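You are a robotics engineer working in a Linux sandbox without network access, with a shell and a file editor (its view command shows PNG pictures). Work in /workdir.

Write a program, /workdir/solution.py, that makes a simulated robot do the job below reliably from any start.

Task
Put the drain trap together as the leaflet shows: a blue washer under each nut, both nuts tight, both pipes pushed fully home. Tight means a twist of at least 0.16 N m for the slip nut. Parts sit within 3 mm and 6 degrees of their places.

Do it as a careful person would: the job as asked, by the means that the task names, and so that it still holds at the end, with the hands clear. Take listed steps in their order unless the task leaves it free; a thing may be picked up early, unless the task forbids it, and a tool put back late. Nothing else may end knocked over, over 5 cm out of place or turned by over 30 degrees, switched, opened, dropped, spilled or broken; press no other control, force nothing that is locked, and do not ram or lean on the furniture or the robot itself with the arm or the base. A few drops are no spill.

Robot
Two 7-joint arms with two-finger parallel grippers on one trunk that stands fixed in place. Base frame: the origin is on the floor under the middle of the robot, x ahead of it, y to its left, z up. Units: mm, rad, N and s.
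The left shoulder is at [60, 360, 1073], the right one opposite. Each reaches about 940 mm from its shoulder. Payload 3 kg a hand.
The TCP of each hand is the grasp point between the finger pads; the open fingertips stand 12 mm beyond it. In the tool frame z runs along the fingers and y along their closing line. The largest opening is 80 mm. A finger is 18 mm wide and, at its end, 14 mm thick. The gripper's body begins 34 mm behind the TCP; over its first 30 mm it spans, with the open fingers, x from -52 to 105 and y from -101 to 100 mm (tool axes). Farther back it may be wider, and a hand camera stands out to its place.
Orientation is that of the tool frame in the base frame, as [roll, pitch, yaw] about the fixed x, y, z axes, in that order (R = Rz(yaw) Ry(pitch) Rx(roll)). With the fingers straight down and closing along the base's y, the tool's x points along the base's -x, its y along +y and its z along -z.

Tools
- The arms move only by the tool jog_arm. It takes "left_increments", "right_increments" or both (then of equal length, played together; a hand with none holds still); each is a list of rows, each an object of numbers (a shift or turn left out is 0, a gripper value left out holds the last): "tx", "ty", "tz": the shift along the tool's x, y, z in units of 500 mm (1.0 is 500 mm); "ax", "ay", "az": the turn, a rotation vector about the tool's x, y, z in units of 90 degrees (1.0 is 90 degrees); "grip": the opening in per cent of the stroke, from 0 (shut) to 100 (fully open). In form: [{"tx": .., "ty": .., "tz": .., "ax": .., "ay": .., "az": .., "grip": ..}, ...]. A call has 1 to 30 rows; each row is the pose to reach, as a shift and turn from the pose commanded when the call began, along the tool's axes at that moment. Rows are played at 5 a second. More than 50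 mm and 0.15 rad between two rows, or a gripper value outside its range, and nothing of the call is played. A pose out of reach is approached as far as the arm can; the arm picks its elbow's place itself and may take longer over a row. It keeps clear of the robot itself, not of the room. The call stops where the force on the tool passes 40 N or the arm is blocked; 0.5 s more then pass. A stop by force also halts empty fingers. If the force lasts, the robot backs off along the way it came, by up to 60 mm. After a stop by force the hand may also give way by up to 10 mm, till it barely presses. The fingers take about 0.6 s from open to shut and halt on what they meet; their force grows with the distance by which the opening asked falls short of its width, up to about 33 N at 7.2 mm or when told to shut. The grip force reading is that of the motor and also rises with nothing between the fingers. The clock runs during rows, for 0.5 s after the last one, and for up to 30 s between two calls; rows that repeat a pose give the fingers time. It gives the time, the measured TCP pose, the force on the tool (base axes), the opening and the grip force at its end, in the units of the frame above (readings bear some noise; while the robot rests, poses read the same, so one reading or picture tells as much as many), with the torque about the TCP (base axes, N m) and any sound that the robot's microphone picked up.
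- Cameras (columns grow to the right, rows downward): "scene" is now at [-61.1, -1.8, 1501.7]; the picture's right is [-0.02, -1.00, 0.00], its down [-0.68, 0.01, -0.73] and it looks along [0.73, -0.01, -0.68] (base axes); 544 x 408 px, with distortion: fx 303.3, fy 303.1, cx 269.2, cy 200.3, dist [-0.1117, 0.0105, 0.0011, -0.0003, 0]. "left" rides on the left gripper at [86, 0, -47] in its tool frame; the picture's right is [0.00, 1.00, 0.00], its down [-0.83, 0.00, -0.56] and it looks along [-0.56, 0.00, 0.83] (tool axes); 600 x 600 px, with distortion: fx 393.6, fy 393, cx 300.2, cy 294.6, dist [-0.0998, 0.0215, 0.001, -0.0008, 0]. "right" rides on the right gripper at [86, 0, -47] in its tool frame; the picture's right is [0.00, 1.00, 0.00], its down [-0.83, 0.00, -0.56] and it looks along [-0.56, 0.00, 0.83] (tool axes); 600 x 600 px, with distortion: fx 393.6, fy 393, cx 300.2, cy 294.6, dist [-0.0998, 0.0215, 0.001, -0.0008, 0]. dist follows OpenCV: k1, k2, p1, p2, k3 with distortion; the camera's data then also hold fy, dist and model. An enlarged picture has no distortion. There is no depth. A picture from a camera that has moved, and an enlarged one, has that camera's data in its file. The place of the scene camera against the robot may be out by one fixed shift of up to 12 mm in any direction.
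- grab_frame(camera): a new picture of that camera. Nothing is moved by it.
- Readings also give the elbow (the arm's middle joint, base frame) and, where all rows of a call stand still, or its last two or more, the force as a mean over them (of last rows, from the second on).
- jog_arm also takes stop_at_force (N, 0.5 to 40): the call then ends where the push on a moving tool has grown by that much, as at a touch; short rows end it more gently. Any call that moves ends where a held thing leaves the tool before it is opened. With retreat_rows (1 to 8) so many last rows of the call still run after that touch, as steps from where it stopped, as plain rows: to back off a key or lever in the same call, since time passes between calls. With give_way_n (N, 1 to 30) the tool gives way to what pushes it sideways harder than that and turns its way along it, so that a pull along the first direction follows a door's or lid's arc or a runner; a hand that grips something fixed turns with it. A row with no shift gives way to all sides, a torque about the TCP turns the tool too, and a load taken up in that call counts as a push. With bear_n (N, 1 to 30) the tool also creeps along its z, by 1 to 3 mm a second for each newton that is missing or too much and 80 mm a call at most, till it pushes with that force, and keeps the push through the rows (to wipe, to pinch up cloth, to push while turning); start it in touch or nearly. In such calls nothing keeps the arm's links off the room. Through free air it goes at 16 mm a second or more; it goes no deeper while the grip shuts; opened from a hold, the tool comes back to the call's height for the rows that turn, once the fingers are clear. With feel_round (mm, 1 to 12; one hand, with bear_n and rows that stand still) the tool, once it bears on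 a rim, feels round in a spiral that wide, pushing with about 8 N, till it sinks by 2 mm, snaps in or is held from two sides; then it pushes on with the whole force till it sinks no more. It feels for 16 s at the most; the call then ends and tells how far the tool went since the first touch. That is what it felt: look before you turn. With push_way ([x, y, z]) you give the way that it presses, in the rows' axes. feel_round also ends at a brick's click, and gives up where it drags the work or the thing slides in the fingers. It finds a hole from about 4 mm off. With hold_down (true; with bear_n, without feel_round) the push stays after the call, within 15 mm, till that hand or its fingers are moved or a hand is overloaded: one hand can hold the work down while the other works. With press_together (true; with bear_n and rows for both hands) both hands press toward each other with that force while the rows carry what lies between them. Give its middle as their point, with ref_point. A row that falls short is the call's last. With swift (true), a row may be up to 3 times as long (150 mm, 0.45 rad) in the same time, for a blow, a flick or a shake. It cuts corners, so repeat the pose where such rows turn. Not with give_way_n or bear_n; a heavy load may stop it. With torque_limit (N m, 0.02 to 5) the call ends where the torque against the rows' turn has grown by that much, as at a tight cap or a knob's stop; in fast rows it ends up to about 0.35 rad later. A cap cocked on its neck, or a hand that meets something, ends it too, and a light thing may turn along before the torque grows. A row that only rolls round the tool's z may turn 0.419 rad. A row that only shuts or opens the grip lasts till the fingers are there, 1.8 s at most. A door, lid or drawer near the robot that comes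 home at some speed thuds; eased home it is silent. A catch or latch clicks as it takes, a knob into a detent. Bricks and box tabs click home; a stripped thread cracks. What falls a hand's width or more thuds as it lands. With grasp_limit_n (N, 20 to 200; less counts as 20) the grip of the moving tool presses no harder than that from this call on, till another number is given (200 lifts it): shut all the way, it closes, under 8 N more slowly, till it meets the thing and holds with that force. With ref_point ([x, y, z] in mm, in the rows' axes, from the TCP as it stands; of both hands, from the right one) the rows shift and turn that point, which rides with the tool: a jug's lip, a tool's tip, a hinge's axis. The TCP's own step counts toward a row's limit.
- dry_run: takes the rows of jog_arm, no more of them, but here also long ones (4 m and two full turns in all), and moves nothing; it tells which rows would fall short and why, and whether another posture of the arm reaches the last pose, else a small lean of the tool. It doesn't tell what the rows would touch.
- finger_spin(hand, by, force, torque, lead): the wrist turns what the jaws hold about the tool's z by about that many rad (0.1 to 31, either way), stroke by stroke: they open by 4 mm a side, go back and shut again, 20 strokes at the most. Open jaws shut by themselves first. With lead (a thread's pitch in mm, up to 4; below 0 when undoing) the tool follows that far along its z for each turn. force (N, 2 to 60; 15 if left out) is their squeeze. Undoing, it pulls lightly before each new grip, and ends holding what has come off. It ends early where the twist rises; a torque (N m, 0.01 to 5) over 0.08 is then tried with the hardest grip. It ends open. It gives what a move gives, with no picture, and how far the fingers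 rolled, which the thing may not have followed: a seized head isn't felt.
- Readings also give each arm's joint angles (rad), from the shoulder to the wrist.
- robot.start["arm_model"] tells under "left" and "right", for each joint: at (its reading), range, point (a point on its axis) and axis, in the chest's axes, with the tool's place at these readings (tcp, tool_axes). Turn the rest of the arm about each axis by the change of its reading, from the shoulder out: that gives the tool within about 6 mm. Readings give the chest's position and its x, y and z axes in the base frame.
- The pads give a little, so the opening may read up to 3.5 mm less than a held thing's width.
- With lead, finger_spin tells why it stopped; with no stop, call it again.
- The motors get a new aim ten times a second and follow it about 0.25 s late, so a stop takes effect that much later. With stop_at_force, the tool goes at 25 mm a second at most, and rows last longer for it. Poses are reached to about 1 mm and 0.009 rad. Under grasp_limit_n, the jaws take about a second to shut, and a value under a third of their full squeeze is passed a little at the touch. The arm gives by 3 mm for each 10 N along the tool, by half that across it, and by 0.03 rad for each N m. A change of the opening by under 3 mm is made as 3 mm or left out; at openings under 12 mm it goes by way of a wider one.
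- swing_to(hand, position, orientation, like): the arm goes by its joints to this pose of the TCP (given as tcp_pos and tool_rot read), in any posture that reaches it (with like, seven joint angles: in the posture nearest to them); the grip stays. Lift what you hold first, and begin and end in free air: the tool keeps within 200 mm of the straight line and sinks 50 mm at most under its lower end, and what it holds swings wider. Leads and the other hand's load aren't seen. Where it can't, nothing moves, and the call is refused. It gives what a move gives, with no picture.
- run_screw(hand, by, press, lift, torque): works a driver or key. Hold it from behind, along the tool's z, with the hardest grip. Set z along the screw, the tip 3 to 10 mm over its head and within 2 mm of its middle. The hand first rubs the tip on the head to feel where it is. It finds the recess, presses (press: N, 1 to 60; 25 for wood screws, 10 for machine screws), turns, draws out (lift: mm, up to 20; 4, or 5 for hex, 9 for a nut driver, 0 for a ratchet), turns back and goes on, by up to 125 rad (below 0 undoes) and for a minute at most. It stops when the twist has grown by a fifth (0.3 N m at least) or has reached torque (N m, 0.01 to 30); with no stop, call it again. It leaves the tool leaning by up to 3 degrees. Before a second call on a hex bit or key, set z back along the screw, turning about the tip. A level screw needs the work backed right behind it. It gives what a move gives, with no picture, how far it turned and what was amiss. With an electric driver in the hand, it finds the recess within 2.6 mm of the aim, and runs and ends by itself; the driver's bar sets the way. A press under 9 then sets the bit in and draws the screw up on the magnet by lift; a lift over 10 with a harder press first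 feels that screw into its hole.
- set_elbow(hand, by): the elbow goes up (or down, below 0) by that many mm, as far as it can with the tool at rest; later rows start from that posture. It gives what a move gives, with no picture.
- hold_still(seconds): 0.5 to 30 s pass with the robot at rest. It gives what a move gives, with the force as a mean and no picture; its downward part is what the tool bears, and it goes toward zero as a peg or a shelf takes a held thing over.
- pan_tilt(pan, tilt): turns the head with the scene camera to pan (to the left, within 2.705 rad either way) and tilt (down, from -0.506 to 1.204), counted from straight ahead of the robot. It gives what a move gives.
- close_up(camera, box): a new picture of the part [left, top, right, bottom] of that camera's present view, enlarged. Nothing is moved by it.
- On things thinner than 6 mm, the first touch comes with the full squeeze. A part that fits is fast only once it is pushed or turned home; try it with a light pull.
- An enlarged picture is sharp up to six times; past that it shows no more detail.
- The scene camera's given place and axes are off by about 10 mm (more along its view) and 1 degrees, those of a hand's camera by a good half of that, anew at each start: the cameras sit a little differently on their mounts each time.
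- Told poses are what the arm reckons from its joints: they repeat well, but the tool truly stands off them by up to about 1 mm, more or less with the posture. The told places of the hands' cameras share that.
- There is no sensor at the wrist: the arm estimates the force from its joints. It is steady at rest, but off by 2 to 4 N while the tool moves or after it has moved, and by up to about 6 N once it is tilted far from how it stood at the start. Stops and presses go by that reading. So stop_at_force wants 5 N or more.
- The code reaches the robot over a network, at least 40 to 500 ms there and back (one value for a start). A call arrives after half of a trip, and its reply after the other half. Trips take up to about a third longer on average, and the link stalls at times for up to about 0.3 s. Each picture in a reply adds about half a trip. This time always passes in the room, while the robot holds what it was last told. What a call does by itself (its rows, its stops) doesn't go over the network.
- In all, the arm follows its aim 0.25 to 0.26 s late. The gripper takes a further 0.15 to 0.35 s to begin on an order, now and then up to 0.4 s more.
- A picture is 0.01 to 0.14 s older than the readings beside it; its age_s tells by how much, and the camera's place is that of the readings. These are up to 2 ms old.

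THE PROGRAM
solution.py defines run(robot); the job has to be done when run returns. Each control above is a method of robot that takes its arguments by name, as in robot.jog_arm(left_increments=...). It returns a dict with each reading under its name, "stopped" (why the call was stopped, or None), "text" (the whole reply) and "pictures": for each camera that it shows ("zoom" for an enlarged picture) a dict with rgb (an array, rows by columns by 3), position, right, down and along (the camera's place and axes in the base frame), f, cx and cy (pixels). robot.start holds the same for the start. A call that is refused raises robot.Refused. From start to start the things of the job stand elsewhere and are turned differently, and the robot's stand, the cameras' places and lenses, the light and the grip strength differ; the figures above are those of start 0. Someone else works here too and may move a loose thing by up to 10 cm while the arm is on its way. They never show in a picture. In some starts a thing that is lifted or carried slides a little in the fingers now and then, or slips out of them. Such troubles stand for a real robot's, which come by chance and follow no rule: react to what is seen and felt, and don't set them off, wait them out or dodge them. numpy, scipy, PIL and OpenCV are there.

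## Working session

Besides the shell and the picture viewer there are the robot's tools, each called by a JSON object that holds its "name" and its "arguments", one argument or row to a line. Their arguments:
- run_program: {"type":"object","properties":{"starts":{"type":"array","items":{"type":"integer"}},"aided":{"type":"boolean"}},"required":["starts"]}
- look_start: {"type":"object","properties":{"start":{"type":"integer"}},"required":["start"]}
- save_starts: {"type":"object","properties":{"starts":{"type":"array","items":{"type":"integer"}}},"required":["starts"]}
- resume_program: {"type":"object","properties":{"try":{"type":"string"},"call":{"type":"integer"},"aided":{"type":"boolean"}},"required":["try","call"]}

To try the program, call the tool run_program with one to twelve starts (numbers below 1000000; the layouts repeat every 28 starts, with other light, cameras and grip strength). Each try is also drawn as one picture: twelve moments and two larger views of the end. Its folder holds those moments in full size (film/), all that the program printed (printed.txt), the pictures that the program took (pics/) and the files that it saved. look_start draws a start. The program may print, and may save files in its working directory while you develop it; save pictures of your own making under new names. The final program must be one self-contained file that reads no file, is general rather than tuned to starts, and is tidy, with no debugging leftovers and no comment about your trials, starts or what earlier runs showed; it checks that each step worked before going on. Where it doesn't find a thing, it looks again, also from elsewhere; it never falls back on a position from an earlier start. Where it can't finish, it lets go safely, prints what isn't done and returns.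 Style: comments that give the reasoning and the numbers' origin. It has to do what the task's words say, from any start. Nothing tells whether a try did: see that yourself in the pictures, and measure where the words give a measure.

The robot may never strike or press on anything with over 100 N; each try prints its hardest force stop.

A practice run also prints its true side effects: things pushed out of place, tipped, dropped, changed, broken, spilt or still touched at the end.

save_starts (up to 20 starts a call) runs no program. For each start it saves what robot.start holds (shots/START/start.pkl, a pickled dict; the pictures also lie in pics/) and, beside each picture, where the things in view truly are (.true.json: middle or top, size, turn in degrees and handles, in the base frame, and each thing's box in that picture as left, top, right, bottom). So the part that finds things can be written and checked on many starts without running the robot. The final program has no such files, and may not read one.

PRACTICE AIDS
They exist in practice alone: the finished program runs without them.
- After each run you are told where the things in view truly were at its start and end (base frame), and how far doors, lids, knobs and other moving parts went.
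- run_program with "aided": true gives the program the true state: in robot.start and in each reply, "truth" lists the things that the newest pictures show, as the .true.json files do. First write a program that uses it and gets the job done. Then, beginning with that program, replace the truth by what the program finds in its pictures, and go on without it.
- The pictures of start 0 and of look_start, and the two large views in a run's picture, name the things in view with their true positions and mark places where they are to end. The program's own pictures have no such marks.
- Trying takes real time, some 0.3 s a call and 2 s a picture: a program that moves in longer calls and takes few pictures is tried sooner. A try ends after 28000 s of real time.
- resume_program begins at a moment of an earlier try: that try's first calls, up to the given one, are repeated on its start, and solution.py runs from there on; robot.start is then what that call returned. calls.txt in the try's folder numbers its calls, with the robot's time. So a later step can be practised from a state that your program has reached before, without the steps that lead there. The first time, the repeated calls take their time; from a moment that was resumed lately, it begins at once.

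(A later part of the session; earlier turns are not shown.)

```bash
cd /workdir/dev; cat p4_arms.py p5_plan.py
```

```text
# ---------------------------------------------------------------------------
# The arms
# ---------------------------------------------------------------------------

DOWN = np.diag([-1.0, 1, -1])  # fingers down, camera toward the robot
STROKE = 80.0
SIDE = {"left": 1, "right": -1}
ROW_KEYS = ("tx", "ty", "tz", "ax", "ay", "az")  # in units of 500 mm and of 90 degrees


class Trouble(Exception):
    """A step did not work out."""


class Askew(Trouble):
    """A part doesn't sit right, but all is still where it is believed to be."""


def attitude(yaw, lean=0.0):
    """The tool's axes: turned about the vertical, and leaning its camera side down."""
    return about(Z, yaw) @ about(Y, -lean) @ DOWN


class Arm:
    """One arm with its camera. Both arms share the latest readings."""

    def __init__(self, robot, readings, hand):
        self.robot, self.readings, self.hand, self.side = robot, readings, hand, SIDE[hand]
        model = robot.start["arm_model"][hand]
        joints, way = np.array(model["point"]), np.array(model["tool_axes"])[2]
        self.shoulder = joints[0] + readings["chest position"]
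        self.length = np.linalg.norm(joints[3] - joints[0]) + np.linalg.norm(joints[4] - joints[3])
        to_tcp = np.array(model["tcp"]) - joints[4]
        self.wrist_back = to_tcp @ way
        self.wrist_aside = np.linalg.norm(np.cross(to_tcp, way))
        self.aim, self.doubt = self.tool, 0.3  # the commanded pose, from which rows count, and its variance (mm²)
        self.mount = self.told_mount = inverse(self.tool) @ told_frame(robot.start["pictures"][hand])

    # Readings

    @property
    def tool(self):
        axes = Rotation.from_euler("xyz", self.readings[self.hand + "_tool_rot"]).as_matrix()
        return pose(self.readings[self.hand + "_tcp_pos"], axes)

    @property
    def opening(self):
        return self.readings[self.hand + "_opening"]

    def call(self, control, **arguments):
        reply = getattr(self.robot, control)(**arguments)
        self.readings.update(reply)
        return reply

    def picture(self):
        return self.call("grab_frame", camera=self.hand)["pictures"][self.hand]

    def calibrate(self, pictures):
        mount, share = find_mount(pictures, self.told_mount, self.opening)
        if share > CONFIRMED:
            self.mount = mount

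    def view(self, picture, tool, opening):
        view = View(picture, tool @ self.mount)
        hide_fingers(view, tool, opening)
        return view

    def look(self):
        return self.view(self.picture(), self.tool, self.opening)

    # Reach

    def bearing(self, point):
        """The direction from the shoulder to a point, in degrees."""
        return np.degrees(np.arctan2(point[1] - self.shoulder[1], point[0] - self.shoulder[0]))

    def wrist(self, tool):
        """The wrist stands beside the tool's axis, on the shoulder's side when the arm is stretched."""
        way = tool[:3, 2]
        back = tool[:3, 3] - self.wrist_back * way
        home = self.shoulder - back
        return back + self.wrist_aside * unit(home - (home @ way) * way)

    def slack(self, tool):
        """How many mm the arm could still stretch."""
        return self.length - np.linalg.norm(self.wrist(tool) - self.shoulder)

    def yaw(self, tool):
        """The turn about the tool's axis, counted so that it never crosses the last joint's stop."""
        x = bringing(tool[:3, 2], -Z) @ tool[:3, 0]
        middle = self.bearing(tool[:3, 3]) - 45 * self.side  # the joint's range is lopsided by 45 degrees
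        return middle + (np.degrees(np.arctan2(-x[1], -x[0])) - middle + 180) % 360 - 180

    def roll(self, tool):
        """Roughly how far the last joint is from the middle of its range of +-164 degrees."""
        return self.yaw(tool) - self.bearing(tool[:3, 3]) + 45 * self.side

    def reaches(self, tool, slack=6):
        return self.slack(tool) > slack and abs(self.roll(tool)) < 150

    def drawn_in(self, tool):
        """The pose, brought as much nearer to the shoulder as the arm needs."""
        home = unit((self.shoulder - tool[:3, 3]) * [1, 1, 0])
        return shifted(tool, home * max(5 - self.slack(tool), 0))

    # Motion

    def line(self, start, end, step=40.0, turn=7.5):
        """Poses along a straight line; the default steps stay within a row's 50 mm and 0.15 rad."""
        yaws = self.yaw(start), self.yaw(end)
        tilts = [rotation_vector(bringing(-Z, tool[:3, 2])) for tool in (start, end)]
        degrees = abs(yaws[1] - yaws[0]) + np.degrees(np.linalg.norm(tilts[1] - tilts[0]))
        count = int(max(gap(start, end)[0] / step, degrees / turn)) + 1
        return [pose(start[:3, 3] + s * (end[:3, 3] - start[:3, 3]),
                     rotation(tilts[0] + s * (tilts[1] - tilts[0])) @ attitude(yaws[0] + s * (yaws[1] - yaws[0])))
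                for s in np.arange(1, count + 1) / count]

    def route(self, corners, start=None, **steps):
        corners = [self.aim if start is None else start] + list(corners)
        return [tool for a, b in zip(corners, corners[1:]) for tool in self.line(a, b, **steps)]

    def rows(self, tools, opening=None):
        back, rows = inverse(self.aim), []
        for tool in tools:
            step = back @ tool
            values = np.r_[step[:3, 3] / 500, rotation_vector(step) / (np.pi / 2)]
            rows.append(dict(zip(ROW_KEYS, values.tolist())))
            if opening is not None:
                rows[-1]["grip"] = float(np.clip(100 * opening / STROKE, 0, 100))
        return rows

    def play(self, rows, **options):
        """Returns why the call stopped early, or None."""
        stopped = self.call("jog_arm", **{self.hand + "_increments": rows}, **options)["stopped"]
        values = np.array([rows[-1][key] for key in ROW_KEYS])
        aim = self.aim @ pose(500 * values[:3], rotation(np.pi / 2 * values[3:]))
        if stopped or max(gap(aim, self.tool)) > 5:  # the robot goes on from where it is
            self.aim, self.doubt = self.tool, 0.3
        else:
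            # Each move misses its aim by a fresh 0.3 mm, and the record's axes may be out by 0.005 rad:
            # after a long move the measured place says more about the aim, after a short one the record.
            self.doubt += 0.01 + (0.005 * gap(aim, self.aim)[0]) ** 2
            trust = self.doubt / (self.doubt + 0.3 ** 2)
            self.aim, self.doubt = shifted(aim, trust * (self.tool - aim)[:3, 3]), self.doubt * (1 - trust)
        return stopped

    def tuck_in(self):
        """While the hand lies level, the arm's elbow wanders outward, to where furniture may stand."""
        if self.side * (self.readings[self.hand + "_elbow"][1] - self.shoulder[1]) > 110:
            self.call("set_elbow", hand=self.hand, by=300)
            self.aim, self.doubt = self.tool, 0.3

    def move(self, *corners, opening=None, **steps):
        """Go through free air. The last pose is repeated so that the arm settles before it is read."""
        for way in (corners, corners[-1:]):
            tools = self.route(way, **steps)
            while tools:
                self.tuck_in()
                now, tools = tools[:29], tools[29:]
                stopped = self.play(self.rows(now + now[-1:], opening))
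                if stopped:
                    raise Trouble(f"the {self.hand} hand did not get through: {stopped}")
            if max(gap(self.tool, corners[-1])) < 6:
                return
        raise Trouble(f"the {self.hand} hand fell short of its aim")

    def feel(self, tool, force, step=3.0):
        """Creep toward a pose; True if something was met on the way."""
        tools = self.route([tool], step=max(step, gap(self.aim, tool)[0] / 28))
        return self.play(self.rows(tools + tools[-1:]), stop_at_force=force) is not None

    def grip(self, opening):
        self.play(self.rows([self.aim], opening))

    def can_follow(self, *corners):
        """Ask the robot itself, which also knows its other joints' stops and its own body."""
        tools = self.route(corners, step=150, turn=35)
        try:
            return "every row is in reach" in self.robot.dry_run(
                **{self.hand + "_increments": self.rows(tools[:30])})["text"]
        except self.robot.Refused:
            return False


# ---------------------------------------------------------------------------
# The scene as it is believed to be, and planning in it
# ---------------------------------------------------------------------------


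class Part:
    """A part of some kind, and its pose in the base frame."""

    def __init__(self, kind, frame):
        self.kind, self.frame = kind, frame

    @property
    def middle(self):
        return carry(self.frame, self.kind.middle)

    @property
    def fallen(self):
        return angle(self.frame[:3, 2], Z) > 40

    def distance(self, points):
        return self.kind.distance(carry(inverse(self.frame), points))

    def solid(self, points):
        return self.kind.solid(carry(inverse(self.frame), points))


def outline(parts, others):
    """The edge model of some parts as one body, in the first one's frame, less what others hide."""
    def model(eye):
        eye, rows = carry(parts[0].frame, eye), []
        for part in parts:
            edges = placed(part.kind.edges(carry(inverse(part.frame), eye)), part.frame)
            for other in others:
                if other is not part and np.linalg.norm(other.middle - part.middle) < 160:
                    edges = unhidden(edges, eye, other.solid)
            rows.append(edges)
        return placed(np.concatenate(rows), inverse(parts[0].frame))
    return model


# Points on the hand's surface in the tool frame, from the robot's data and from pictures of it.
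PAD = np.array([p for p in grid(span(8.8, 0.8), [0], np.arange(-5, 12.1, 0.5)) if abs(p[0]) + p[2] < 18.7])
PAD_MIDDLE = 3.4
FINGER = np.r_[grid([-6.6, 6.6], [0, 14.3], [12]), grid([-8.8, 0, 8.8], [0, 14.3], [-5, 9.5]),
               grid([-11, 0, 11], [26.3], [-21, -30])]
HAND = np.r_[grid([-22, 0, 22], span(100, 20), [-34]), grid([-31, 31], span(100, 20), [-60, -80, -100]),
             grid([75, 105], [-13, 13], [-34, -65]), grid([52], [-13, 13], [-62]),  # the camera and its strut
             grid([-37, -52], [-15, 15], [-35, -72]),
             np.concatenate([r * spokes(16) + z * Z for r, z in ((45, -105), (60, -130), (60, -160))])]
LENS = np.array([[86.0, 0, -47]])
WRIST_RADIUS = 65.0


def finger_points(opening):
    one = FINGER + Y * opening / 2
    return np.r_[one, one * [1, -1, 1]]


def from_hand(points, width):
    """Distance to a hand whose fingers open and shut on a part of that width, in its tool frame."""
    p = np.concatenate([points[..., :1], abs(points[..., 1:2]), points[..., 2:]], -1)
    return np.minimum.reduce([box_distance(p, (-11, width / 2, -34), (11, width / 2 + 35, 12)),
                              box_distance(p, (-31, -100, -105), (31, 100, -34)),
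                              box_distance(p, (-52, -15, -72), (105, 15, -34)),
                              cylinder_distance(p, WRIST_RADIUS, -270, -105)])


class Scene:
    """The board and what is on it. Its fixtures were measured in pictures, in the bench frame."""

    def __init__(self, bench):
        self.bench, self.loose = bench, []
        self.levels = [bench[2, 3]]  # the board's height, by each look at the bend
        # Each mouth, with what has been fitted to it so far.
        self.stacks = {which: [Part(MOUTH, bench @ mouth_frame(which))] for which in MOUTH_HEIGHTS}

    @property
    def fitted(self):
        return self.stacks["low"] + self.stacks["high"]

    @property
    def parts(self):
        return self.loose + self.fitted

    def base(self, kind, which):
        """What a part is fitted to. The tailpiece has some play, so for the red washer it counts alone."""
        stack = self.stacks[which]
        return [part for part in stack if part.kind is TAILPIECE] if kind is RED_WASHER else stack

    def seat(self, kind, which):
        """Where a part belongs in the finished trap."""
        if kind is RED_WASHER:
            frames = [part.frame for part in self.base(kind, which)] + [self.seat(TAILPIECE, which)]
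            return frames[0] @ pose((TAILPIECE.height - SPIGOT) * Z)
        depth = {BLUE_WASHER: RECESS, NUT: NUT_SEATS}.get(kind, SOCKET)
        return self.stacks[which][0].frame @ pose(-depth * Z, about(Z, -90))  # the outlet points away

    def under(self, part):
        """What a part lies on at a mouth. It is taken from there as it was put there, with the fingers at the rim."""
        return [other for other in self.fitted if other.distance(part.middle) < 12]

    def level(self, part):
        """One picture gives a tilt to a degree or two; a part with under five lies flat, unless it hangs on a rim."""
        axis = part.frame[:3, 2]
        if part.kind.symmetric and abs(axis[2]) > 0.996 and not self.under(part):
            part.frame = turned(part.frame, bringing(axis, np.sign(axis[2]) * Z), part.middle)

    def free_place(self, body=10 * Z):
        """The place in the middle of the board's near half, where both hands reach, with most room for a body."""
        places = carry(self.bench, grid([-150, -125], span(50, 10), [0]))
        return pose(places[self.distance(places[:, None] + body).min(1).argmax()])

    def over_floor(self, points):
        """Distance to what things lie on: table, board and the two pairs of rails."""
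        p = carry(inverse(self.bench), points)
        p[..., 1] = abs(p[..., 1])
        return np.minimum.reduce([p[..., 2] + BOARD_THICKNESS, box_distance(p, (-200, -260, -50), (100, 260, 0)),
                                  box_distance(p, (-157, 96, 0), (-93, 124, RAIL_HEIGHT))])

    def from_trap(self, points, spared=()):
        """Distance to the cradle, the two pegs beside it, the bend and what is fitted to it."""
        p = carry(inverse(self.bench), points)
        found = [box_distance(p, (-34, -82, 0), (34, 82, 64)), box_distance(p, (-25, -82, 0), (25, 82, CRADLE_HEIGHT))]
        found += [cylinder_distance(p - (20, aside, 0), 16, 0, PEG_HEIGHT) for aside in (200, -160)]
        found += [cylinder_distance(p - mouth_frame(which)[:3, 3], MOUTH.radius, -100, -16) for which in self.stacks]
        return np.minimum.reduce(found + [part.distance(points) for part in self.fitted if part not in spared])

    def distance(self, points, spared=()):
        """Distance to all but the floor. The leaflet stands 130 mm or more behind the bend, leaning back."""
        leaflet = (carry(inverse(self.bench), points) - 130 * X) @ [-0.94, 0, 0.34]
        return np.minimum.reduce([leaflet, self.from_trap(points, spared)]
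                                 + [part.distance(points) for part in self.loose if part not in spared])

    def room(self, arm, tools, opening, spared=()):
        """For each pose, how many mm the hand has to spare beyond the doubt in the models.

        The fingers may touch the spared parts, and come right down to the floor.
        """
        def free(points):
            return np.minimum(self.over_floor(points), self.distance(points))

        fingers, wrists = carry_each(tools, finger_points(opening)), np.array([arm.wrist(tool) for tool in tools])
        floor = self.over_floor(fingers).min(1)
        return np.minimum.reduce([np.where(floor > 0, np.inf, floor), self.distance(fingers, spared).min(1) - 1.5,
                                  free(carry_each(tools, HAND)).min(1) - 3, free(wrists) - WRIST_RADIUS])

    def way(self, arm, end, opening, load=None):
        """The lowest clear way to a pose: up, across and down. load: points of a held part (tool frame)."""
        below = finger_points(opening) if load is None else np.r_[finger_points(opening), load]

        def room(tools):
            tools = [arm.drawn_in(tool) for tool in tools]
            points = carry_each(tools, below)
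            return min(self.room(arm, tools, opening).min(), self.distance(points).min(), self.over_floor(points).min())

        def in_the_open(tool):
            """The nearest pose on the same level that has nothing above it; the outlet overhangs."""
            for shift in [0 * X] + [far * way for far in (25, 50, 80, 120) for way in spokes(12)]:
                out = shifted(tool, shift)
                in_reach = arm.reaches(out, 0) or not shift.any()
                if in_reach and room(arm.route([out, shifted(out, 180 * Z)], tool, step=20)) > 2:
                    return out
            return tool

        first, last = in_the_open(arm.aim), in_the_open(end)
        for level in min(first[2, 3], last[2, 3]) + np.arange(0, 400, 20):
            a, b = (shifted(tool, Z * max(level - tool[2, 3], 0)) for tool in (first, last))
            if room([a] + arm.line(a, b, 12, 5)) > 15:
                tools = arm.route([first, a, b], step=35) + arm.route([last, end], b, step=18)  # arrive slowly
                return [arm.drawn_in(tool) for tool in tools[:-1]] + [end]
        raise Trouble(f"the {arm.hand} hand has no clear way")


PLAY = 8.0    # how much wider than a part the fingers open to let go of it
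HOVER = 50.0  # from this far over a grasp, the hand's camera has the part in the middle of its picture


def over(tool, height=HOVER):
    """The pose from which the fingers come down round a part without brushing it."""
    closing = tool[:3, 1]
    return shifted(tool, height * (Z - (Z @ closing) * closing))


def ring_hold(lean, lowest, band):
    """The tool in a ring's frame: the pads end at the height lowest, and meet the band with their middle."""
    axes = attitude(0, lean)
    pad = PAD @ axes.T
    rise = lowest - pad[:, 2].min()
    meeting = (pad[:, 2] + rise >= band[0]) & (pad[:, 2] + rise <= band[1])
    return pose([-pad[meeting, 0].mean(), 0, rise], axes)


def pipe_hold(point, axes):
    return pose(point - PAD_MIDDLE * axes[:, 2], axes)


def holds(kind):
    """The ways to hold a part, as (the tool in the part's frame, a cost).

    The mouths lie at the limit of an upright hand's reach. Leaning about the
    closing line gains reach and leaves the grip as it is.
    """
    leans = range(-40, 41, 5)
    if kind is BLUE_WASHER:  # it has to stand out under the fingertips to enter its recess
        return [(ring_hold(lean, 1.5, (2, 6)), (lean / 12) ** 2) for lean in leans]
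    if kind is RED_WASHER:
        return [(ring_hold(lean, 6, (SPIGOT, 13)), (lean / 15) ** 2) for lean in leans]
    if kind is NUT:  # held high, the hand passes over the other mouth
        return [(ring_hold(lean, lowest, (0, 18)), (lean / 15) ** 2 + lowest / 6)
                for lean in leans for lowest in (4, 7, 10)]
    if kind is TAILPIECE:  # just under the flange; the steep leans are for one that lies
        return [(pipe_hold(85 * Z, attitude(0, lean)), (lean / 25 - 0.6) ** 2) for lean in range(-80, 81, 10)]
    # With the camera low beyond the outlet, it sees the elbow's lower end and the mouth.
    return [(pipe_hold(np.array([60, 0, ELBOW.level]), about(X, tilt) @ attitude(180, lean)),
             abs(lean - 25) / 10 + abs(tilt) / 15) for lean in (15, 25, 35) for tilt in range(-40, 41, 10)]


def spun(frame):
    return [frame @ pose(axes=about(Z, spin)) for spin in range(0, 360, 10)]


def stances(kind, frame):
    """The poses that count as the same for a part."""
    return spun(frame) if kind.symmetric else [frame]


@functools.cache
def any_holds(kind):
    """Ways to hold a part from all sides, for one that has fallen over."""
    if kind in PIPES.values():
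        stations = ([pose(z * Z) for z in (15, 35, 55, 85)] if kind is TAILPIECE else
                    [pose(z * Z) for z in (15, 35, 55)]
                    + [pose(ELBOW.outlet - back * X, about(Y, 90)) for back in (15, 35, 55)])
        found = [frame @ pipe_hold(0 * Z, attitude(0, side * lean)) for station in stations for frame in spun(station)
                 for lean in (50, 70, 90, 110, 130) for side in (1, -1)]
    else:
        found = [frame @ ring_hold(lean, 1, (0, kind.height - SPIGOT * (kind is RED_WASHER and side[2, 2] < 0)))
                 for side in (pose(), kind.swap) for frame in spun(side) for lean in range(-90, 91, 10)]
    body = np.r_[HAND, finger_points(kind.width + 2 * PLAY)]
    clear = kind.distance(carry_each(found, body)).min(1) > 2
    in_sight = kind.distance(carry_each(found, LENS))[:, 0] > 40  # any nearer, it fills the picture
    return np.array(found)[clear & in_sight]


def apart(kind, hold, others, room=6):
    """For each of the other holds, whether a second hand can take it while the first one has its hold."""
    body = np.r_[HAND, finger_points(kind.width), finger_points(kind.width + 2 * PLAY)]
    others = inverse(hold) @ np.reshape(others, (-1, 4, 4))
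    facing = others[:, 2, 2] < 0.1  # so that each hand backs away from the other
    facing[facing] = np.minimum(*(from_hand(carry_each(frames, body), kind.width).min(1)
                                  for frames in (others[facing], np.linalg.inv(others[facing])))) > room
    return facing


def costs(scene, arm, tools, opening, spared, rise=HOVER):
    """How awkward it is to come down to each of these poses; infinite where it can't be done.

    A cost of 1 is a mild drawback: only 7 mm of room, or 15 mm of reach to spare, or a wrist twisted by 80 degrees.
    """
    result = np.full(len(tools), np.inf)
    near = [i for i, tool in enumerate(tools)
            if tool[2, 2] < -0.1 and arm.reaches(tool) and arm.reaches(over(tool, rise))]
    if near:
        steps = [over(tools[i], height) for i in near for height in range(0, 160, 25)]
        for i, rooms in zip(near, scene.room(arm, steps, opening, spared).reshape(len(near), -1)):
            room, roofed = rooms[:3].min(), rooms.min() < 2  # under a roof the hand has to come in from the side
            if room > 0:
                slack = min(arm.slack(tools[i]), arm.slack(over(tools[i], rise)))
                twist = arm.yaw(tools[i]) - arm.bearing(tools[i][:3, 3])
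                drawbacks = max(12 - room, 0) / 5, max(30 - slack, 0) / 15, twist / 80
                result[i] = np.square(drawbacks).sum() + 2 * roofed
    return result


def goals(scene, arm, kind, which, hold, rise=40):
    """The spins with which a part so held can be set on its seat, best first, each after its cost."""
    spins, seat = stances(kind, pose()), scene.seat(kind, which)
    each = costs(scene, arm, [seat @ spin @ hold for spin in spins], kind.width + PLAY, scene.stacks[which],
                 ENTRY[kind] + rise)
    return [(each[i], spins[i]) for i in np.argsort(each) if each[i] < np.inf]


def approaches(scene, arm, part, tools):
    """Those of some tool poses in which a part can be grasped, as (cost, the tool, opening)."""
    for opening, extra in ((part.kind.width + 2 * PLAY, 0), (part.kind.width + PLAY, 1)):
        each = costs(scene, arm, tools, opening, [part] + scene.under(part))
        each += (5 * np.array(tools)[:, 2, 1]) ** 2 * part.kind.symmetric  # a finger that is lower meets the table
        yield from ((each[i] + extra, tools[i], opening) for i in np.flatnonzero(each < np.inf))


Grasp = collections.namedtuple("Grasp", "cost part arm tool opening goal")


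def grasps(scene, arms, parts, which):
    """Grasps that suit both where a part lies and where it goes, best first."""
    kind, found = parts[0].kind, []
    for hold, cost in sorted(holds(kind), key=lambda entry: entry[1]):
        if found and cost > found[0].cost + 1:
            break
        for arm in arms:
            for there, spin in goals(scene, arm, kind, which, hold)[:1]:
                goal = scene.seat(kind, which) @ spin @ hold
                for part in parts:
                    tools = [frame @ hold for frame in stances(kind, part.frame)]
                    found += [Grasp(cost + there + here, part, arm, tool, opening, goal)
                              for here, tool, opening in approaches(scene, arm, part, tools)]
        found.sort(key=first_item)
    return found


def onward_holds(scene, arm, other, kind, which, more):
    """An arm's holds, best first, from which a part can be fitted after so many more hand-overs."""
    if not more:
        found = [(cost + there, hold) for hold, cost in holds(kind)
                 for there, _ in goals(scene, arm, kind, which, hold)[:1]]
        return np.reshape([spin @ hold for _, hold in sorted(found, key=first_item)[:12]
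                           for spin in stances(kind, pose())], (-1, 4, 4))
    merit = np.zeros(len(any_holds(kind)))
    for rank, hold in enumerate(onward_holds(scene, other, arm, kind, which, more - 1)[:36]):
        merit += apart(kind, hold, any_holds(kind)) / (rank + 1)
    return any_holds(kind)[np.argsort(-merit)[:np.count_nonzero(merit)]]


def any_grasps(scene, arms, parts, which):
    """Grasps that merely get a part off the table, best first: upright, and with few hand-overs to follow."""
    kind, found = parts[0].kind, []
    for arm, other in (arms, arms[::-1]):
        best = [Grasp(cost + (angle(tool[:3, 2], -Z) / 25) ** 2 + (10 * tool[2, 1]) ** 2,
                      part, arm, tool, opening, None)
                for part in parts for cost, tool, opening in approaches(scene, arm, part, part.frame @ any_holds(kind))]
        onward = [onward_holds(scene, other, arm, kind, which, more) for more in (0, 1) if best]
        for grasp in sorted(best, key=first_item)[:40]:
            once, twice = (apart(kind, inverse(grasp.part.frame) @ grasp.tool, holds).any() for holds in onward)
            found.append(grasp._replace(cost=grasp.cost + (0 if once else 4 if twice else 10)))
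    return sorted(found, key=first_item)


def meetings(scene, giver, held, taker, hold):
    """Poses of a part, over the middle of the board's near half, in which both hands can hold it; best first."""
    place, found = carry(scene.bench, [-165, 0, 300]), []
    facing = bringing(unit(held[:3, 2] - hold[:3, 2]), taker.side * Y)  # each hand stays on its own side
    for degrees in range(0, 360, 20):
        axes = about(Y, degrees) @ facing
        frame = pose(place - axes @ (held[:3, 3] + hold[:3, 3]) / 2, axes)
        tools = {giver: frame @ held, taker: frame @ hold}
        if all(tool[2, 2] < 0.2 and arm.reaches(tool) and scene.room(arm, [tool], STROKE)[0] > 15
               for arm, tool in tools.items()):
            found.append((sum((arm.roll(tool) / 90) ** 2 + tool[2, 2] for arm, tool in tools.items()), frame))
    return [frame for _, frame in sorted(found, key=first_item)]


def strokes(scene, arms, which):
    """Ways to turn a nut, best first: (cost, arm, hold, spin at a stroke's start, degrees in a stroke)."""
    found = []
    for arm in arms:
        for hold, cost in holds(NUT):
            tools = [frame @ hold for frame in stances(NUT, scene.seat(NUT, which))]
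            each = costs(scene, arm, tools, NUT.width + PLAY, scene.stacks[which], NUT_SEATS)
            for steps in (4, 6, 9, 12):
                worst = np.max([np.roll(each, i) for i in range(steps + 1)], 0)
                if worst.min() < np.inf:
                    found.append((cost + worst.min() + 30 / steps, arm, hold, 10 * worst.argmin(), 10 * steps))
    return sorted(found, key=first_item)


def rake_pose(scene, arm, pipe, hold, ring, shift):
    """The best pose of the tool in which a held pipe can draw a ring along by the shift, or None.

    The pipe stands aslant, so that the lowest part of its rim dips into the
    ring's hole until it spans the hole, or nearly its own width.
    """
    chord = np.sqrt(PIPE_END ** 2 - min(ring.kind.bore, PIPE_END - 1.5) ** 2)  # from the pipe's axis
    hole, along, found = ring.middle + Z * ring.kind.height / 2, np.linspace(0, 1, 8)[:, None] * shift, []
    for heading, slant in grid(range(0, 360, 20), (20, 30, 40, 50)):
        axes = about(Z, heading) @ about(Y, slant)
        frames = spun(pose(hole - chord * axes[:, 0], axes))
        each = costs(scene, arm, [frame @ hold for frame in frames], pipe.width, [], 25)
        for i in np.flatnonzero(each < np.inf):
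            tools = [shifted(frames[i] @ hold, step) for step in along]
            skin = carry(frames[i], pipe.skin) + along[:, None]
            room = min(scene.room(arm, tools, pipe.width).min(), scene.distance(skin, [ring]).min())
            if room > 3 and scene.over_floor(skin).min() > 3 and arm.reaches(tools[-1]):
                found.append((each[i] + abs(slant - 30) / 20 + 20 / room, tools[0]))
    return min(found, key=first_item)[1] if found else None
```

```bash
cd /workdir/dev; sed -n 1,330p p6_job.py
```

```text
# ---------------------------------------------------------------------------
# The job
# ---------------------------------------------------------------------------

# The leaflet's steps. Of a pair the low mouth goes first, while the hand still clears the high one.
# The elbow turns freely in its mouth, so its direction is checked when all else is done.
STEPS = [("fit", BLUE_WASHER, "low"), ("fit", BLUE_WASHER, "high"),
         ("fit", NUT, "low"), ("tighten", NUT, "low"), ("fit", NUT, "high"), ("tighten", NUT, "high"),
         ("fit", TAILPIECE, "high"), ("fit", ELBOW, "low"), ("fit", RED_WASHER, "high"), ("align", ELBOW, "low")]
ATTEMPTS = 10
AMPLE = 10.0  # mm of room round the hand; a fitted pipe may lean by half of that
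SQUEEZE = 14.0  # mm by which the fingers are told to close past a part: their full force
TOUCH = 7.0  # N: just over the force reading's error in motion
PUSH = 11.0  # N: with the stop's delay about 15, and a pipe begins to slide in the fingers at 25
TWIST = 0.4  # N m: the 0.16 that is asked for, and room for the reading's error of 0.2


class Load:
    """A part in a hand. hold is the tool's pose in the part's frame, home where the part can be put down."""

    def __init__(self, part, arm, home):
        self.part, self.kind, self.arm, self.home = part, part.kind, arm, home
        self.found(part.frame, 0)

    def found(self, frame, share):
        self.part.frame, self.hold, self.share = frame, inverse(frame) @ self.arm.tool, share

    def follow(self):
        self.part.frame = self.arm.tool @ inverse(self.hold)

    @property
    def skin(self):
        return carry(inverse(self.hold), self.kind.skin)

    @property
    def held(self):
        return abs(self.arm.opening - (self.kind.width - 1.5)) < 3  # the pads give by about 1.5 mm


class Job:
    def __init__(self, robot):
        readings = dict(robot.start)
        self.robot, self.arms = robot, [Arm(robot, readings, hand) for hand in HANDS]
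        self.scene, self.load, self.todo = None, None, list(STEPS)
        self.failures = collections.Counter()

    # Getting about

    def other(self, arm):
        return self.arms[arm is self.arms[0]]

    def park(self, arm):
        aside = pose(arm.shoulder + [400, 70 * arm.side, 40], DOWN)
        if gap(arm.aim, aside)[0] > 20:
            arm.move(*self.scene.way(arm, aside, STROKE), opening=STROKE)

    def make_room(self, arm, tool):
        """The other arm steps aside, unless it is two hands' widths away."""
        other = self.other(arm)
        if min(arm.side * (end[1, 3] - other.aim[1, 3]) for end in (arm.aim, tool)) < 390 or self.load:
            self.park(other)

    def can_reach(self, arm, *tools):
        for tool in tools:
            self.make_room(arm, tool)
        return arm.can_follow(*tools)

    def travel(self, arm, tool, opening=None):
        self.make_room(arm, tool)
        skin = self.load.skin if self.load else None
        arm.move(*self.scene.way(arm, tool, max(opening or 0, arm.opening), skin), opening=opening)

    def rise(self, arm, height=HOVER):
        arm.move(arm.drawn_in(over(arm.aim, height)), step=13)

    # Looking

    def first_look(self):
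        """Calibrate the cameras and find the bend, from well above anything on a table."""
        shots = {arm: [(self.robot.start["pictures"][arm.hand], arm.tool, arm.opening)] for arm in self.arms}
        for ahead, aside, yaw in ((620, 230, 15), (700, 330, 50), (620, 170, -10), (740, 400, 80)):
            views = []
            for arm in sorted(self.arms, key=lambda arm: arm.side * arm.aim[1, 3]):
                arm.move(pose([ahead, aside * arm.side, 1140], attitude(-yaw * arm.side)), opening=STROKE)
            for arm in self.arms:
                shots[arm].append((arm.picture(), arm.tool, arm.opening))
                arm.calibrate([picture for picture, _, _ in shots[arm]])
                views += [arm.view(*shot) for shot in shots[arm][1:]]
            bench = find_bench(views) if len(views) > 2 else None
            if bench is not None:
                self.scene = Scene(bench)
                return views
        raise Trouble("the trap bend was not found")

    def survey(self, views=()):
        """Find the parts that are still loose, looking from more and more places until all are found."""
        views, wanted = list(views), [kind for action, kind, _ in self.todo if action == "fit"]
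        # Hand poses in the bench frame. The first two, mirrored for the other hand, see all round the bend.
        places = [(-170, 200, 380, 15), (-30, 290, 340, 70), (-150, 60, 330, 0), (0, 150, 330, 90),
                  (-150, 330, 380, -20), (-300, 200, 380, 0)]
        for ahead, aside, above, yaw in places[bool(views):] if wanted else []:
            for arm in sorted(self.arms, key=lambda arm: -arm.aim[0, 3]):
                place = carry(self.scene.bench, [ahead, aside * arm.side, above])
                self.travel(arm, arm.drawn_in(pose(place, attitude(-yaw * arm.side))), STROKE)
                views.append(arm.look())
            if len(views) > 2:
                self.scene.loose = [Part(*found) for found in find_parts(views, self.scene, wanted)]
                if len(self.scene.loose) == len(wanted):
                    break

    def measure(self, views, parts, doubt, tilt):
        """Refit some parts as one body that may be out by doubt (mm) and tilt (degrees).

        Returns the share of its outline that is seen, or 0 if it isn't there.
        """
        kind, before = parts[0].kind, parts[0].frame
        model = outline(parts, self.scene.parts + ([self.load.part] if self.load else []))
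        frame = search(views[-1], model, [before], grid(span(doubt, 1), span(doubt, 1), span(2, 2)), 3.0)
        loose = 3 * [min(doubt, 2)] + [tilt, tilt, 0 if kind.symmetric else tilt]
        frame, share = fit(views, model, frame, loose, pivot=kind.middle)
        if share < CONFIRMED:
            return 0
        for part in parts:
            part.frame = frame @ inverse(before) @ part.frame
        return share

    def look_at_mouth(self, view, which):
        """The bend has some play in its cradle. It keeps its height, of which one picture is unsure by 2 mm."""
        scene, stack = self.scene, self.scene.stacks[which]
        if not self.measure([view], stack, 5, 0):
            return False
        scene.levels.append(stack[0].frame[2, 3] - MOUTH_HEIGHTS[which])
        scene.bench[2, 3] = np.mean(scene.levels)
        for part in stack:
            part.frame = shifted(part.frame, Z * (scene.bench[2, 3] - scene.levels[-1]))
        return True

    def check_ends(self, view, part, share):
        """From afar, a part that has fallen over can be taken the wrong way round."""
        frame, part.frame = part.frame, part.frame @ part.kind.swap
        if self.measure([view], [part], 6, 4) > share + 0.02:
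            raise Askew(f"the {part.kind.name} lies the other way round")
        part.frame = frame

    def look_at_load(self):
        """Measure the hold anew."""
        load, view = self.load, self.load.arm.look()
        if not load.held:
            raise Trouble(f"the {load.kind.name} is not in the fingers")
        load.follow()
        frame, share = find_in_hand(view, load.arm.tool, load.part, self.scene)
        if share < 0.7 * CONFIRMED:
            raise Trouble(f"the {load.kind.name} is not seen in the fingers")
        load.found(frame, share)
        return view

    def held_the_right_way(self):
        """Look at a new load. Only from as near as this does the chamfer surely tell the elbow's ends apart."""
        load, view = self.load, self.look_at_load()
        if load.kind is ELBOW:
            frame, share = find_in_hand(view, load.arm.tool, Part(ELBOW, load.part.frame @ ELBOW.swap), self.scene)
            if share > load.share + 0.1:  # the nearer end's rim makes a quarter of the outline
                load.found(frame, share)
                return False
        return True

    def look_at_elbow(self, arm, elbow):
        """Let go in its mouth, the elbow tips toward its outlet by up to 4 degrees, and it turns freely."""
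        view, seat, rim = arm.look(), self.scene.seat(ELBOW, "low"), SOCKET * Z
        frames = [seat @ turned(pose(), about(Z, self.swing(elbow) + more) @ about(Y, tip), rim)
                  for more in span(30, 1) for tip in (1, 3.5)]
        elbow.frame = search(view, outline([elbow], self.scene.parts), frames, grid(*3 * [span(1.5, 1.5)]), 3.0)
        return self.measure([view], [elbow], 1, 3)

    def swing(self, elbow):
        """By how many degrees the outlet points aside."""
        outlet = (inverse(self.scene.seat(ELBOW, "low")) @ elbow.frame)[:3, 0]
        return np.degrees(np.arctan2(outlet[1], outlet[0]))

    def seated(self, part, which):
        """Whether a part sits as it should when let go: a nut on top of its thread, the others home."""
        off, pipe = inverse(self.scene.seat(part.kind, which)) @ part.frame, part.kind in PIPES.values()
        aside = np.hypot(*carry(off, SOCKET * Z * pipe)[:2])
        above = off[2, 3] - (NUT_SEATS - NUT_RESTS) * (part.kind is NUT)
        # The pipes lean by up to 4 degrees in their mouths. A washer that hangs on its rim leans by nearly 4.
        return angle(off[:3, 2], Z) < (7 if pipe else 2.5) and aside < 4 and -12 < above < 2.5

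    # Handling

    def choose_grasp(self, parts, which):
        """The best grasp that the arm can follow; if possible one that needs no hand-over."""
        kind = parts[0].kind
        for part in parts:
            self.scene.level(part)
        for plan in (grasps, any_grasps):
            for grasp in plan(self.scene, self.arms, parts, which)[:40]:
                onward = [] if grasp.goal is None else [shifted(grasp.goal, (ENTRY[kind] + 20) * Z), grasp.goal]
                if self.can_reach(grasp.arm, over(grasp.tool), grasp.tool, over(grasp.tool), *onward):
                    return grasp
        raise Trouble(f"no grasp reaches the {kind.name}")

    def take(self, parts, which):
        """Get one of some like parts into a hand, with a firm hold that suits the mouth."""
        kind, grasp = parts[0].kind, self.choose_grasp(parts, which)
        self.pick(grasp.part, which, grasp.arm, grasp.tool, grasp.opening)
        hold = self.load.hold
        if not self.held_the_right_way() or grasp.goal is None:
            if not any(self.hand_over(which) for _ in range(ATTEMPTS)):
                raise Trouble(f"the {kind.name} could not be brought into a fitting hold")
        elif (hold - self.load.hold)[:3, 3] @ hold[:3, 2] > 0.4 * kind.height:
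            self.put_back()
            raise Askew(f"the {kind.name} has slid to the fingertips")

    def pick(self, part, which, arm, tool, opening):
        """Come down on a part, measuring it twice on the way since someone may move it, and lift it."""
        kind, hold = part.kind, inverse(part.frame) @ tool
        self.travel(arm, over(tool), opening)
        for height in (20, None):
            view = arm.look()
            share = self.measure([view], [part], 6, 4)
            if height and part.fallen:
                self.check_ends(view, part, share)
            if not share:
                raise Trouble(f"the {kind.name} is no longer where it was seen")
            self.scene.level(part)
            if height:
                arm.move(over(part.frame @ hold, height), step=10)
        if kind not in PIPES.values() and self.seated(part, which):
            raise Askew(f"from near by, the {kind.name} sits right after all")
        tool = part.frame @ hold
        for _ in range(16):  # on the trap, the fingers have to shut above what the part lies on
            if self.scene.from_trap(carry(tool, finger_points(kind.width - 2))).min() < 1:
                tool = shifted(tool, Z / 4)
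        if arm.feel(tool, TOUCH, 5) and gap(arm.tool, tool)[0] > np.clip(kind.height / 3, 3, 6):
            raise Trouble(f"the fingers met something beside the {kind.name}")
        arm.grip(kind.width - SQUEEZE)
        self.load = Load(part, arm, self.scene.free_place() if part.fallen else part.frame)
        if not self.load.held:
            raise Trouble(f"the fingers did not close on the {kind.name}")
        self.scene.loose.remove(part)
        if not self.lift():
            raise Askew(f"the {kind.name} is on its thread already")

    def lift(self):
        """Raise the load. A nut that has caught a thread brings the bend along; it is then set down again."""
        load, arm, scene, start = self.load, self.load.arm, self.scene, self.load.arm.aim
        load.follow()
        threads = [which for which, stack in scene.stacks.items() if stack[0] in scene.under(load.part)
                   and load.kind is NUT and angle(load.part.frame[:3, 2], Z) < 15]
        arm.move(arm.drawn_in(shifted(start, HOVER * Z)), step=13)  # straight up, off a peg or a mouth
        load.follow()
        if not threads or self.look_at_mouth(arm.look(), threads[0]):
            return True
        arm.feel(start, PUSH)
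        self.release()
        load.part.frame = shifted(scene.seat(NUT, threads[0]), Z * (NUT_SEATS - NUT_RESTS))
        return False

    def hand_over(self, which):
        """Pass the load to the other hand. True if that one can then fit it."""
        load, kind, giver = self.load, self.load.kind, self.load.arm
        taker, opening, behind = self.other(giver), kind.width + 2 * PLAY, pose(-130 * Z)
        self.park(taker)
        choices = (onward_holds(self.scene, taker, giver, kind, which, more) for more in range(4))
        plans = ((frame, hold, more) for more, choice in enumerate(choices)
                 for hold in choice[apart(kind, load.hold, choice)][:24]
                 for frame in meetings(self.scene, giver, load.hold, taker, hold)[:6])
        for frame, hold, more in plans:
            if giver.can_follow(frame @ load.hold):
                if gap(giver.aim, frame @ load.hold)[0] > 100:  # it may still stand in the taker's way
                    self.travel(giver, frame @ load.hold)
                if taker.can_follow(frame @ hold @ behind, frame @ hold):
                    break
        else:
            raise Trouble(f"the other hand can't take the {kind.name} over")
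        self.travel(giver, frame @ load.hold)
        try:
            taker.move(*self.scene.way(taker, frame @ hold @ behind, STROKE), opening=opening)
            self.look_at_load()
            if not apart(kind, load.hold, hold, 2)[0]:
                raise Trouble(f"the {kind.name} has slid too far to be handed over")
            taker.move(load.part.frame @ hold @ pose(-40 * Z), step=18)
            if taker.feel(load.part.frame @ hold, PUSH, 5):
                raise Trouble(f"the second hand met something beside the {kind.name}")
            taker.grip(kind.width - SQUEEZE)
            taken = Load(load.part, taker, self.scene.free_place())
            if not taken.held:
                raise Trouble(f"the second hand did not close on the {kind.name}")
            self.load = taken
        finally:
            spare = self.other(self.load.arm)
            spare.grip(opening)
            spare.move(spare.aim @ behind, step=18)
        return self.held_the_right_way() and not more

    def release(self):
        load, self.load = self.load, None
        load.follow()
        self.scene.loose.append(load.part)
        opening = load.kind.width + PLAY  # and wider as far as there is room, or a flange may catch
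        while (opening + PLAY <= min(load.kind.width + 4 * PLAY, STROKE)
               and self.scene.room(load.arm, [over(load.arm.aim, 3)], opening + PLAY, [load.part])[0] > 0):
            opening += PLAY
        load.arm.grip(opening)
        self.rise(load.arm)

    def put_back(self):
        """Set the load down at its home or, if the hold doesn't allow that, as flat as it can on a free place."""
        load, arm, scene = self.load, self.load.arm, self.scene
        tools = [frame @ load.hold for frame in stances(load.kind, load.home)]
        each = costs(scene, arm, tools, load.kind.width + PLAY, scene.fitted)
        tools = [tools[each.argmin()]] if each.min() < np.inf else []
        body = np.r_[load.skin, finger_points(STROKE), HAND + 5 * Z]
        leaning = [pose(axes=attitude(0, lean)) for lean in (0, 15, -20, -40)]
        for tool in sorted(leaning, key=lambda tool: np.ptp(carry(tool, load.skin)[:, 2])):
            tool = shifted(tool, -carry(tool, body)[:, 2].min() * Z)
            tools.append(scene.free_place(carry(tool, body)) @ tool)
        tool = next((tool for tool in tools if self.can_reach(arm, over(tool), tool)), tools[0])
        self.travel(arm, over(tool))
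        arm.feel(shifted(tool, -2 * Z), TOUCH)
        self.release()

    def let_go(self):
        """Whatever went wrong, end with both hands empty and off the work."""
        if self.load and self.load.held and self.lift():
            self.put_back()
        self.load = None
        for arm in self.arms:
            if arm.aim[2, 3] < self.scene.bench[2, 3] + 300:
                arm.grip(min(arm.opening + 10, STROKE))
```

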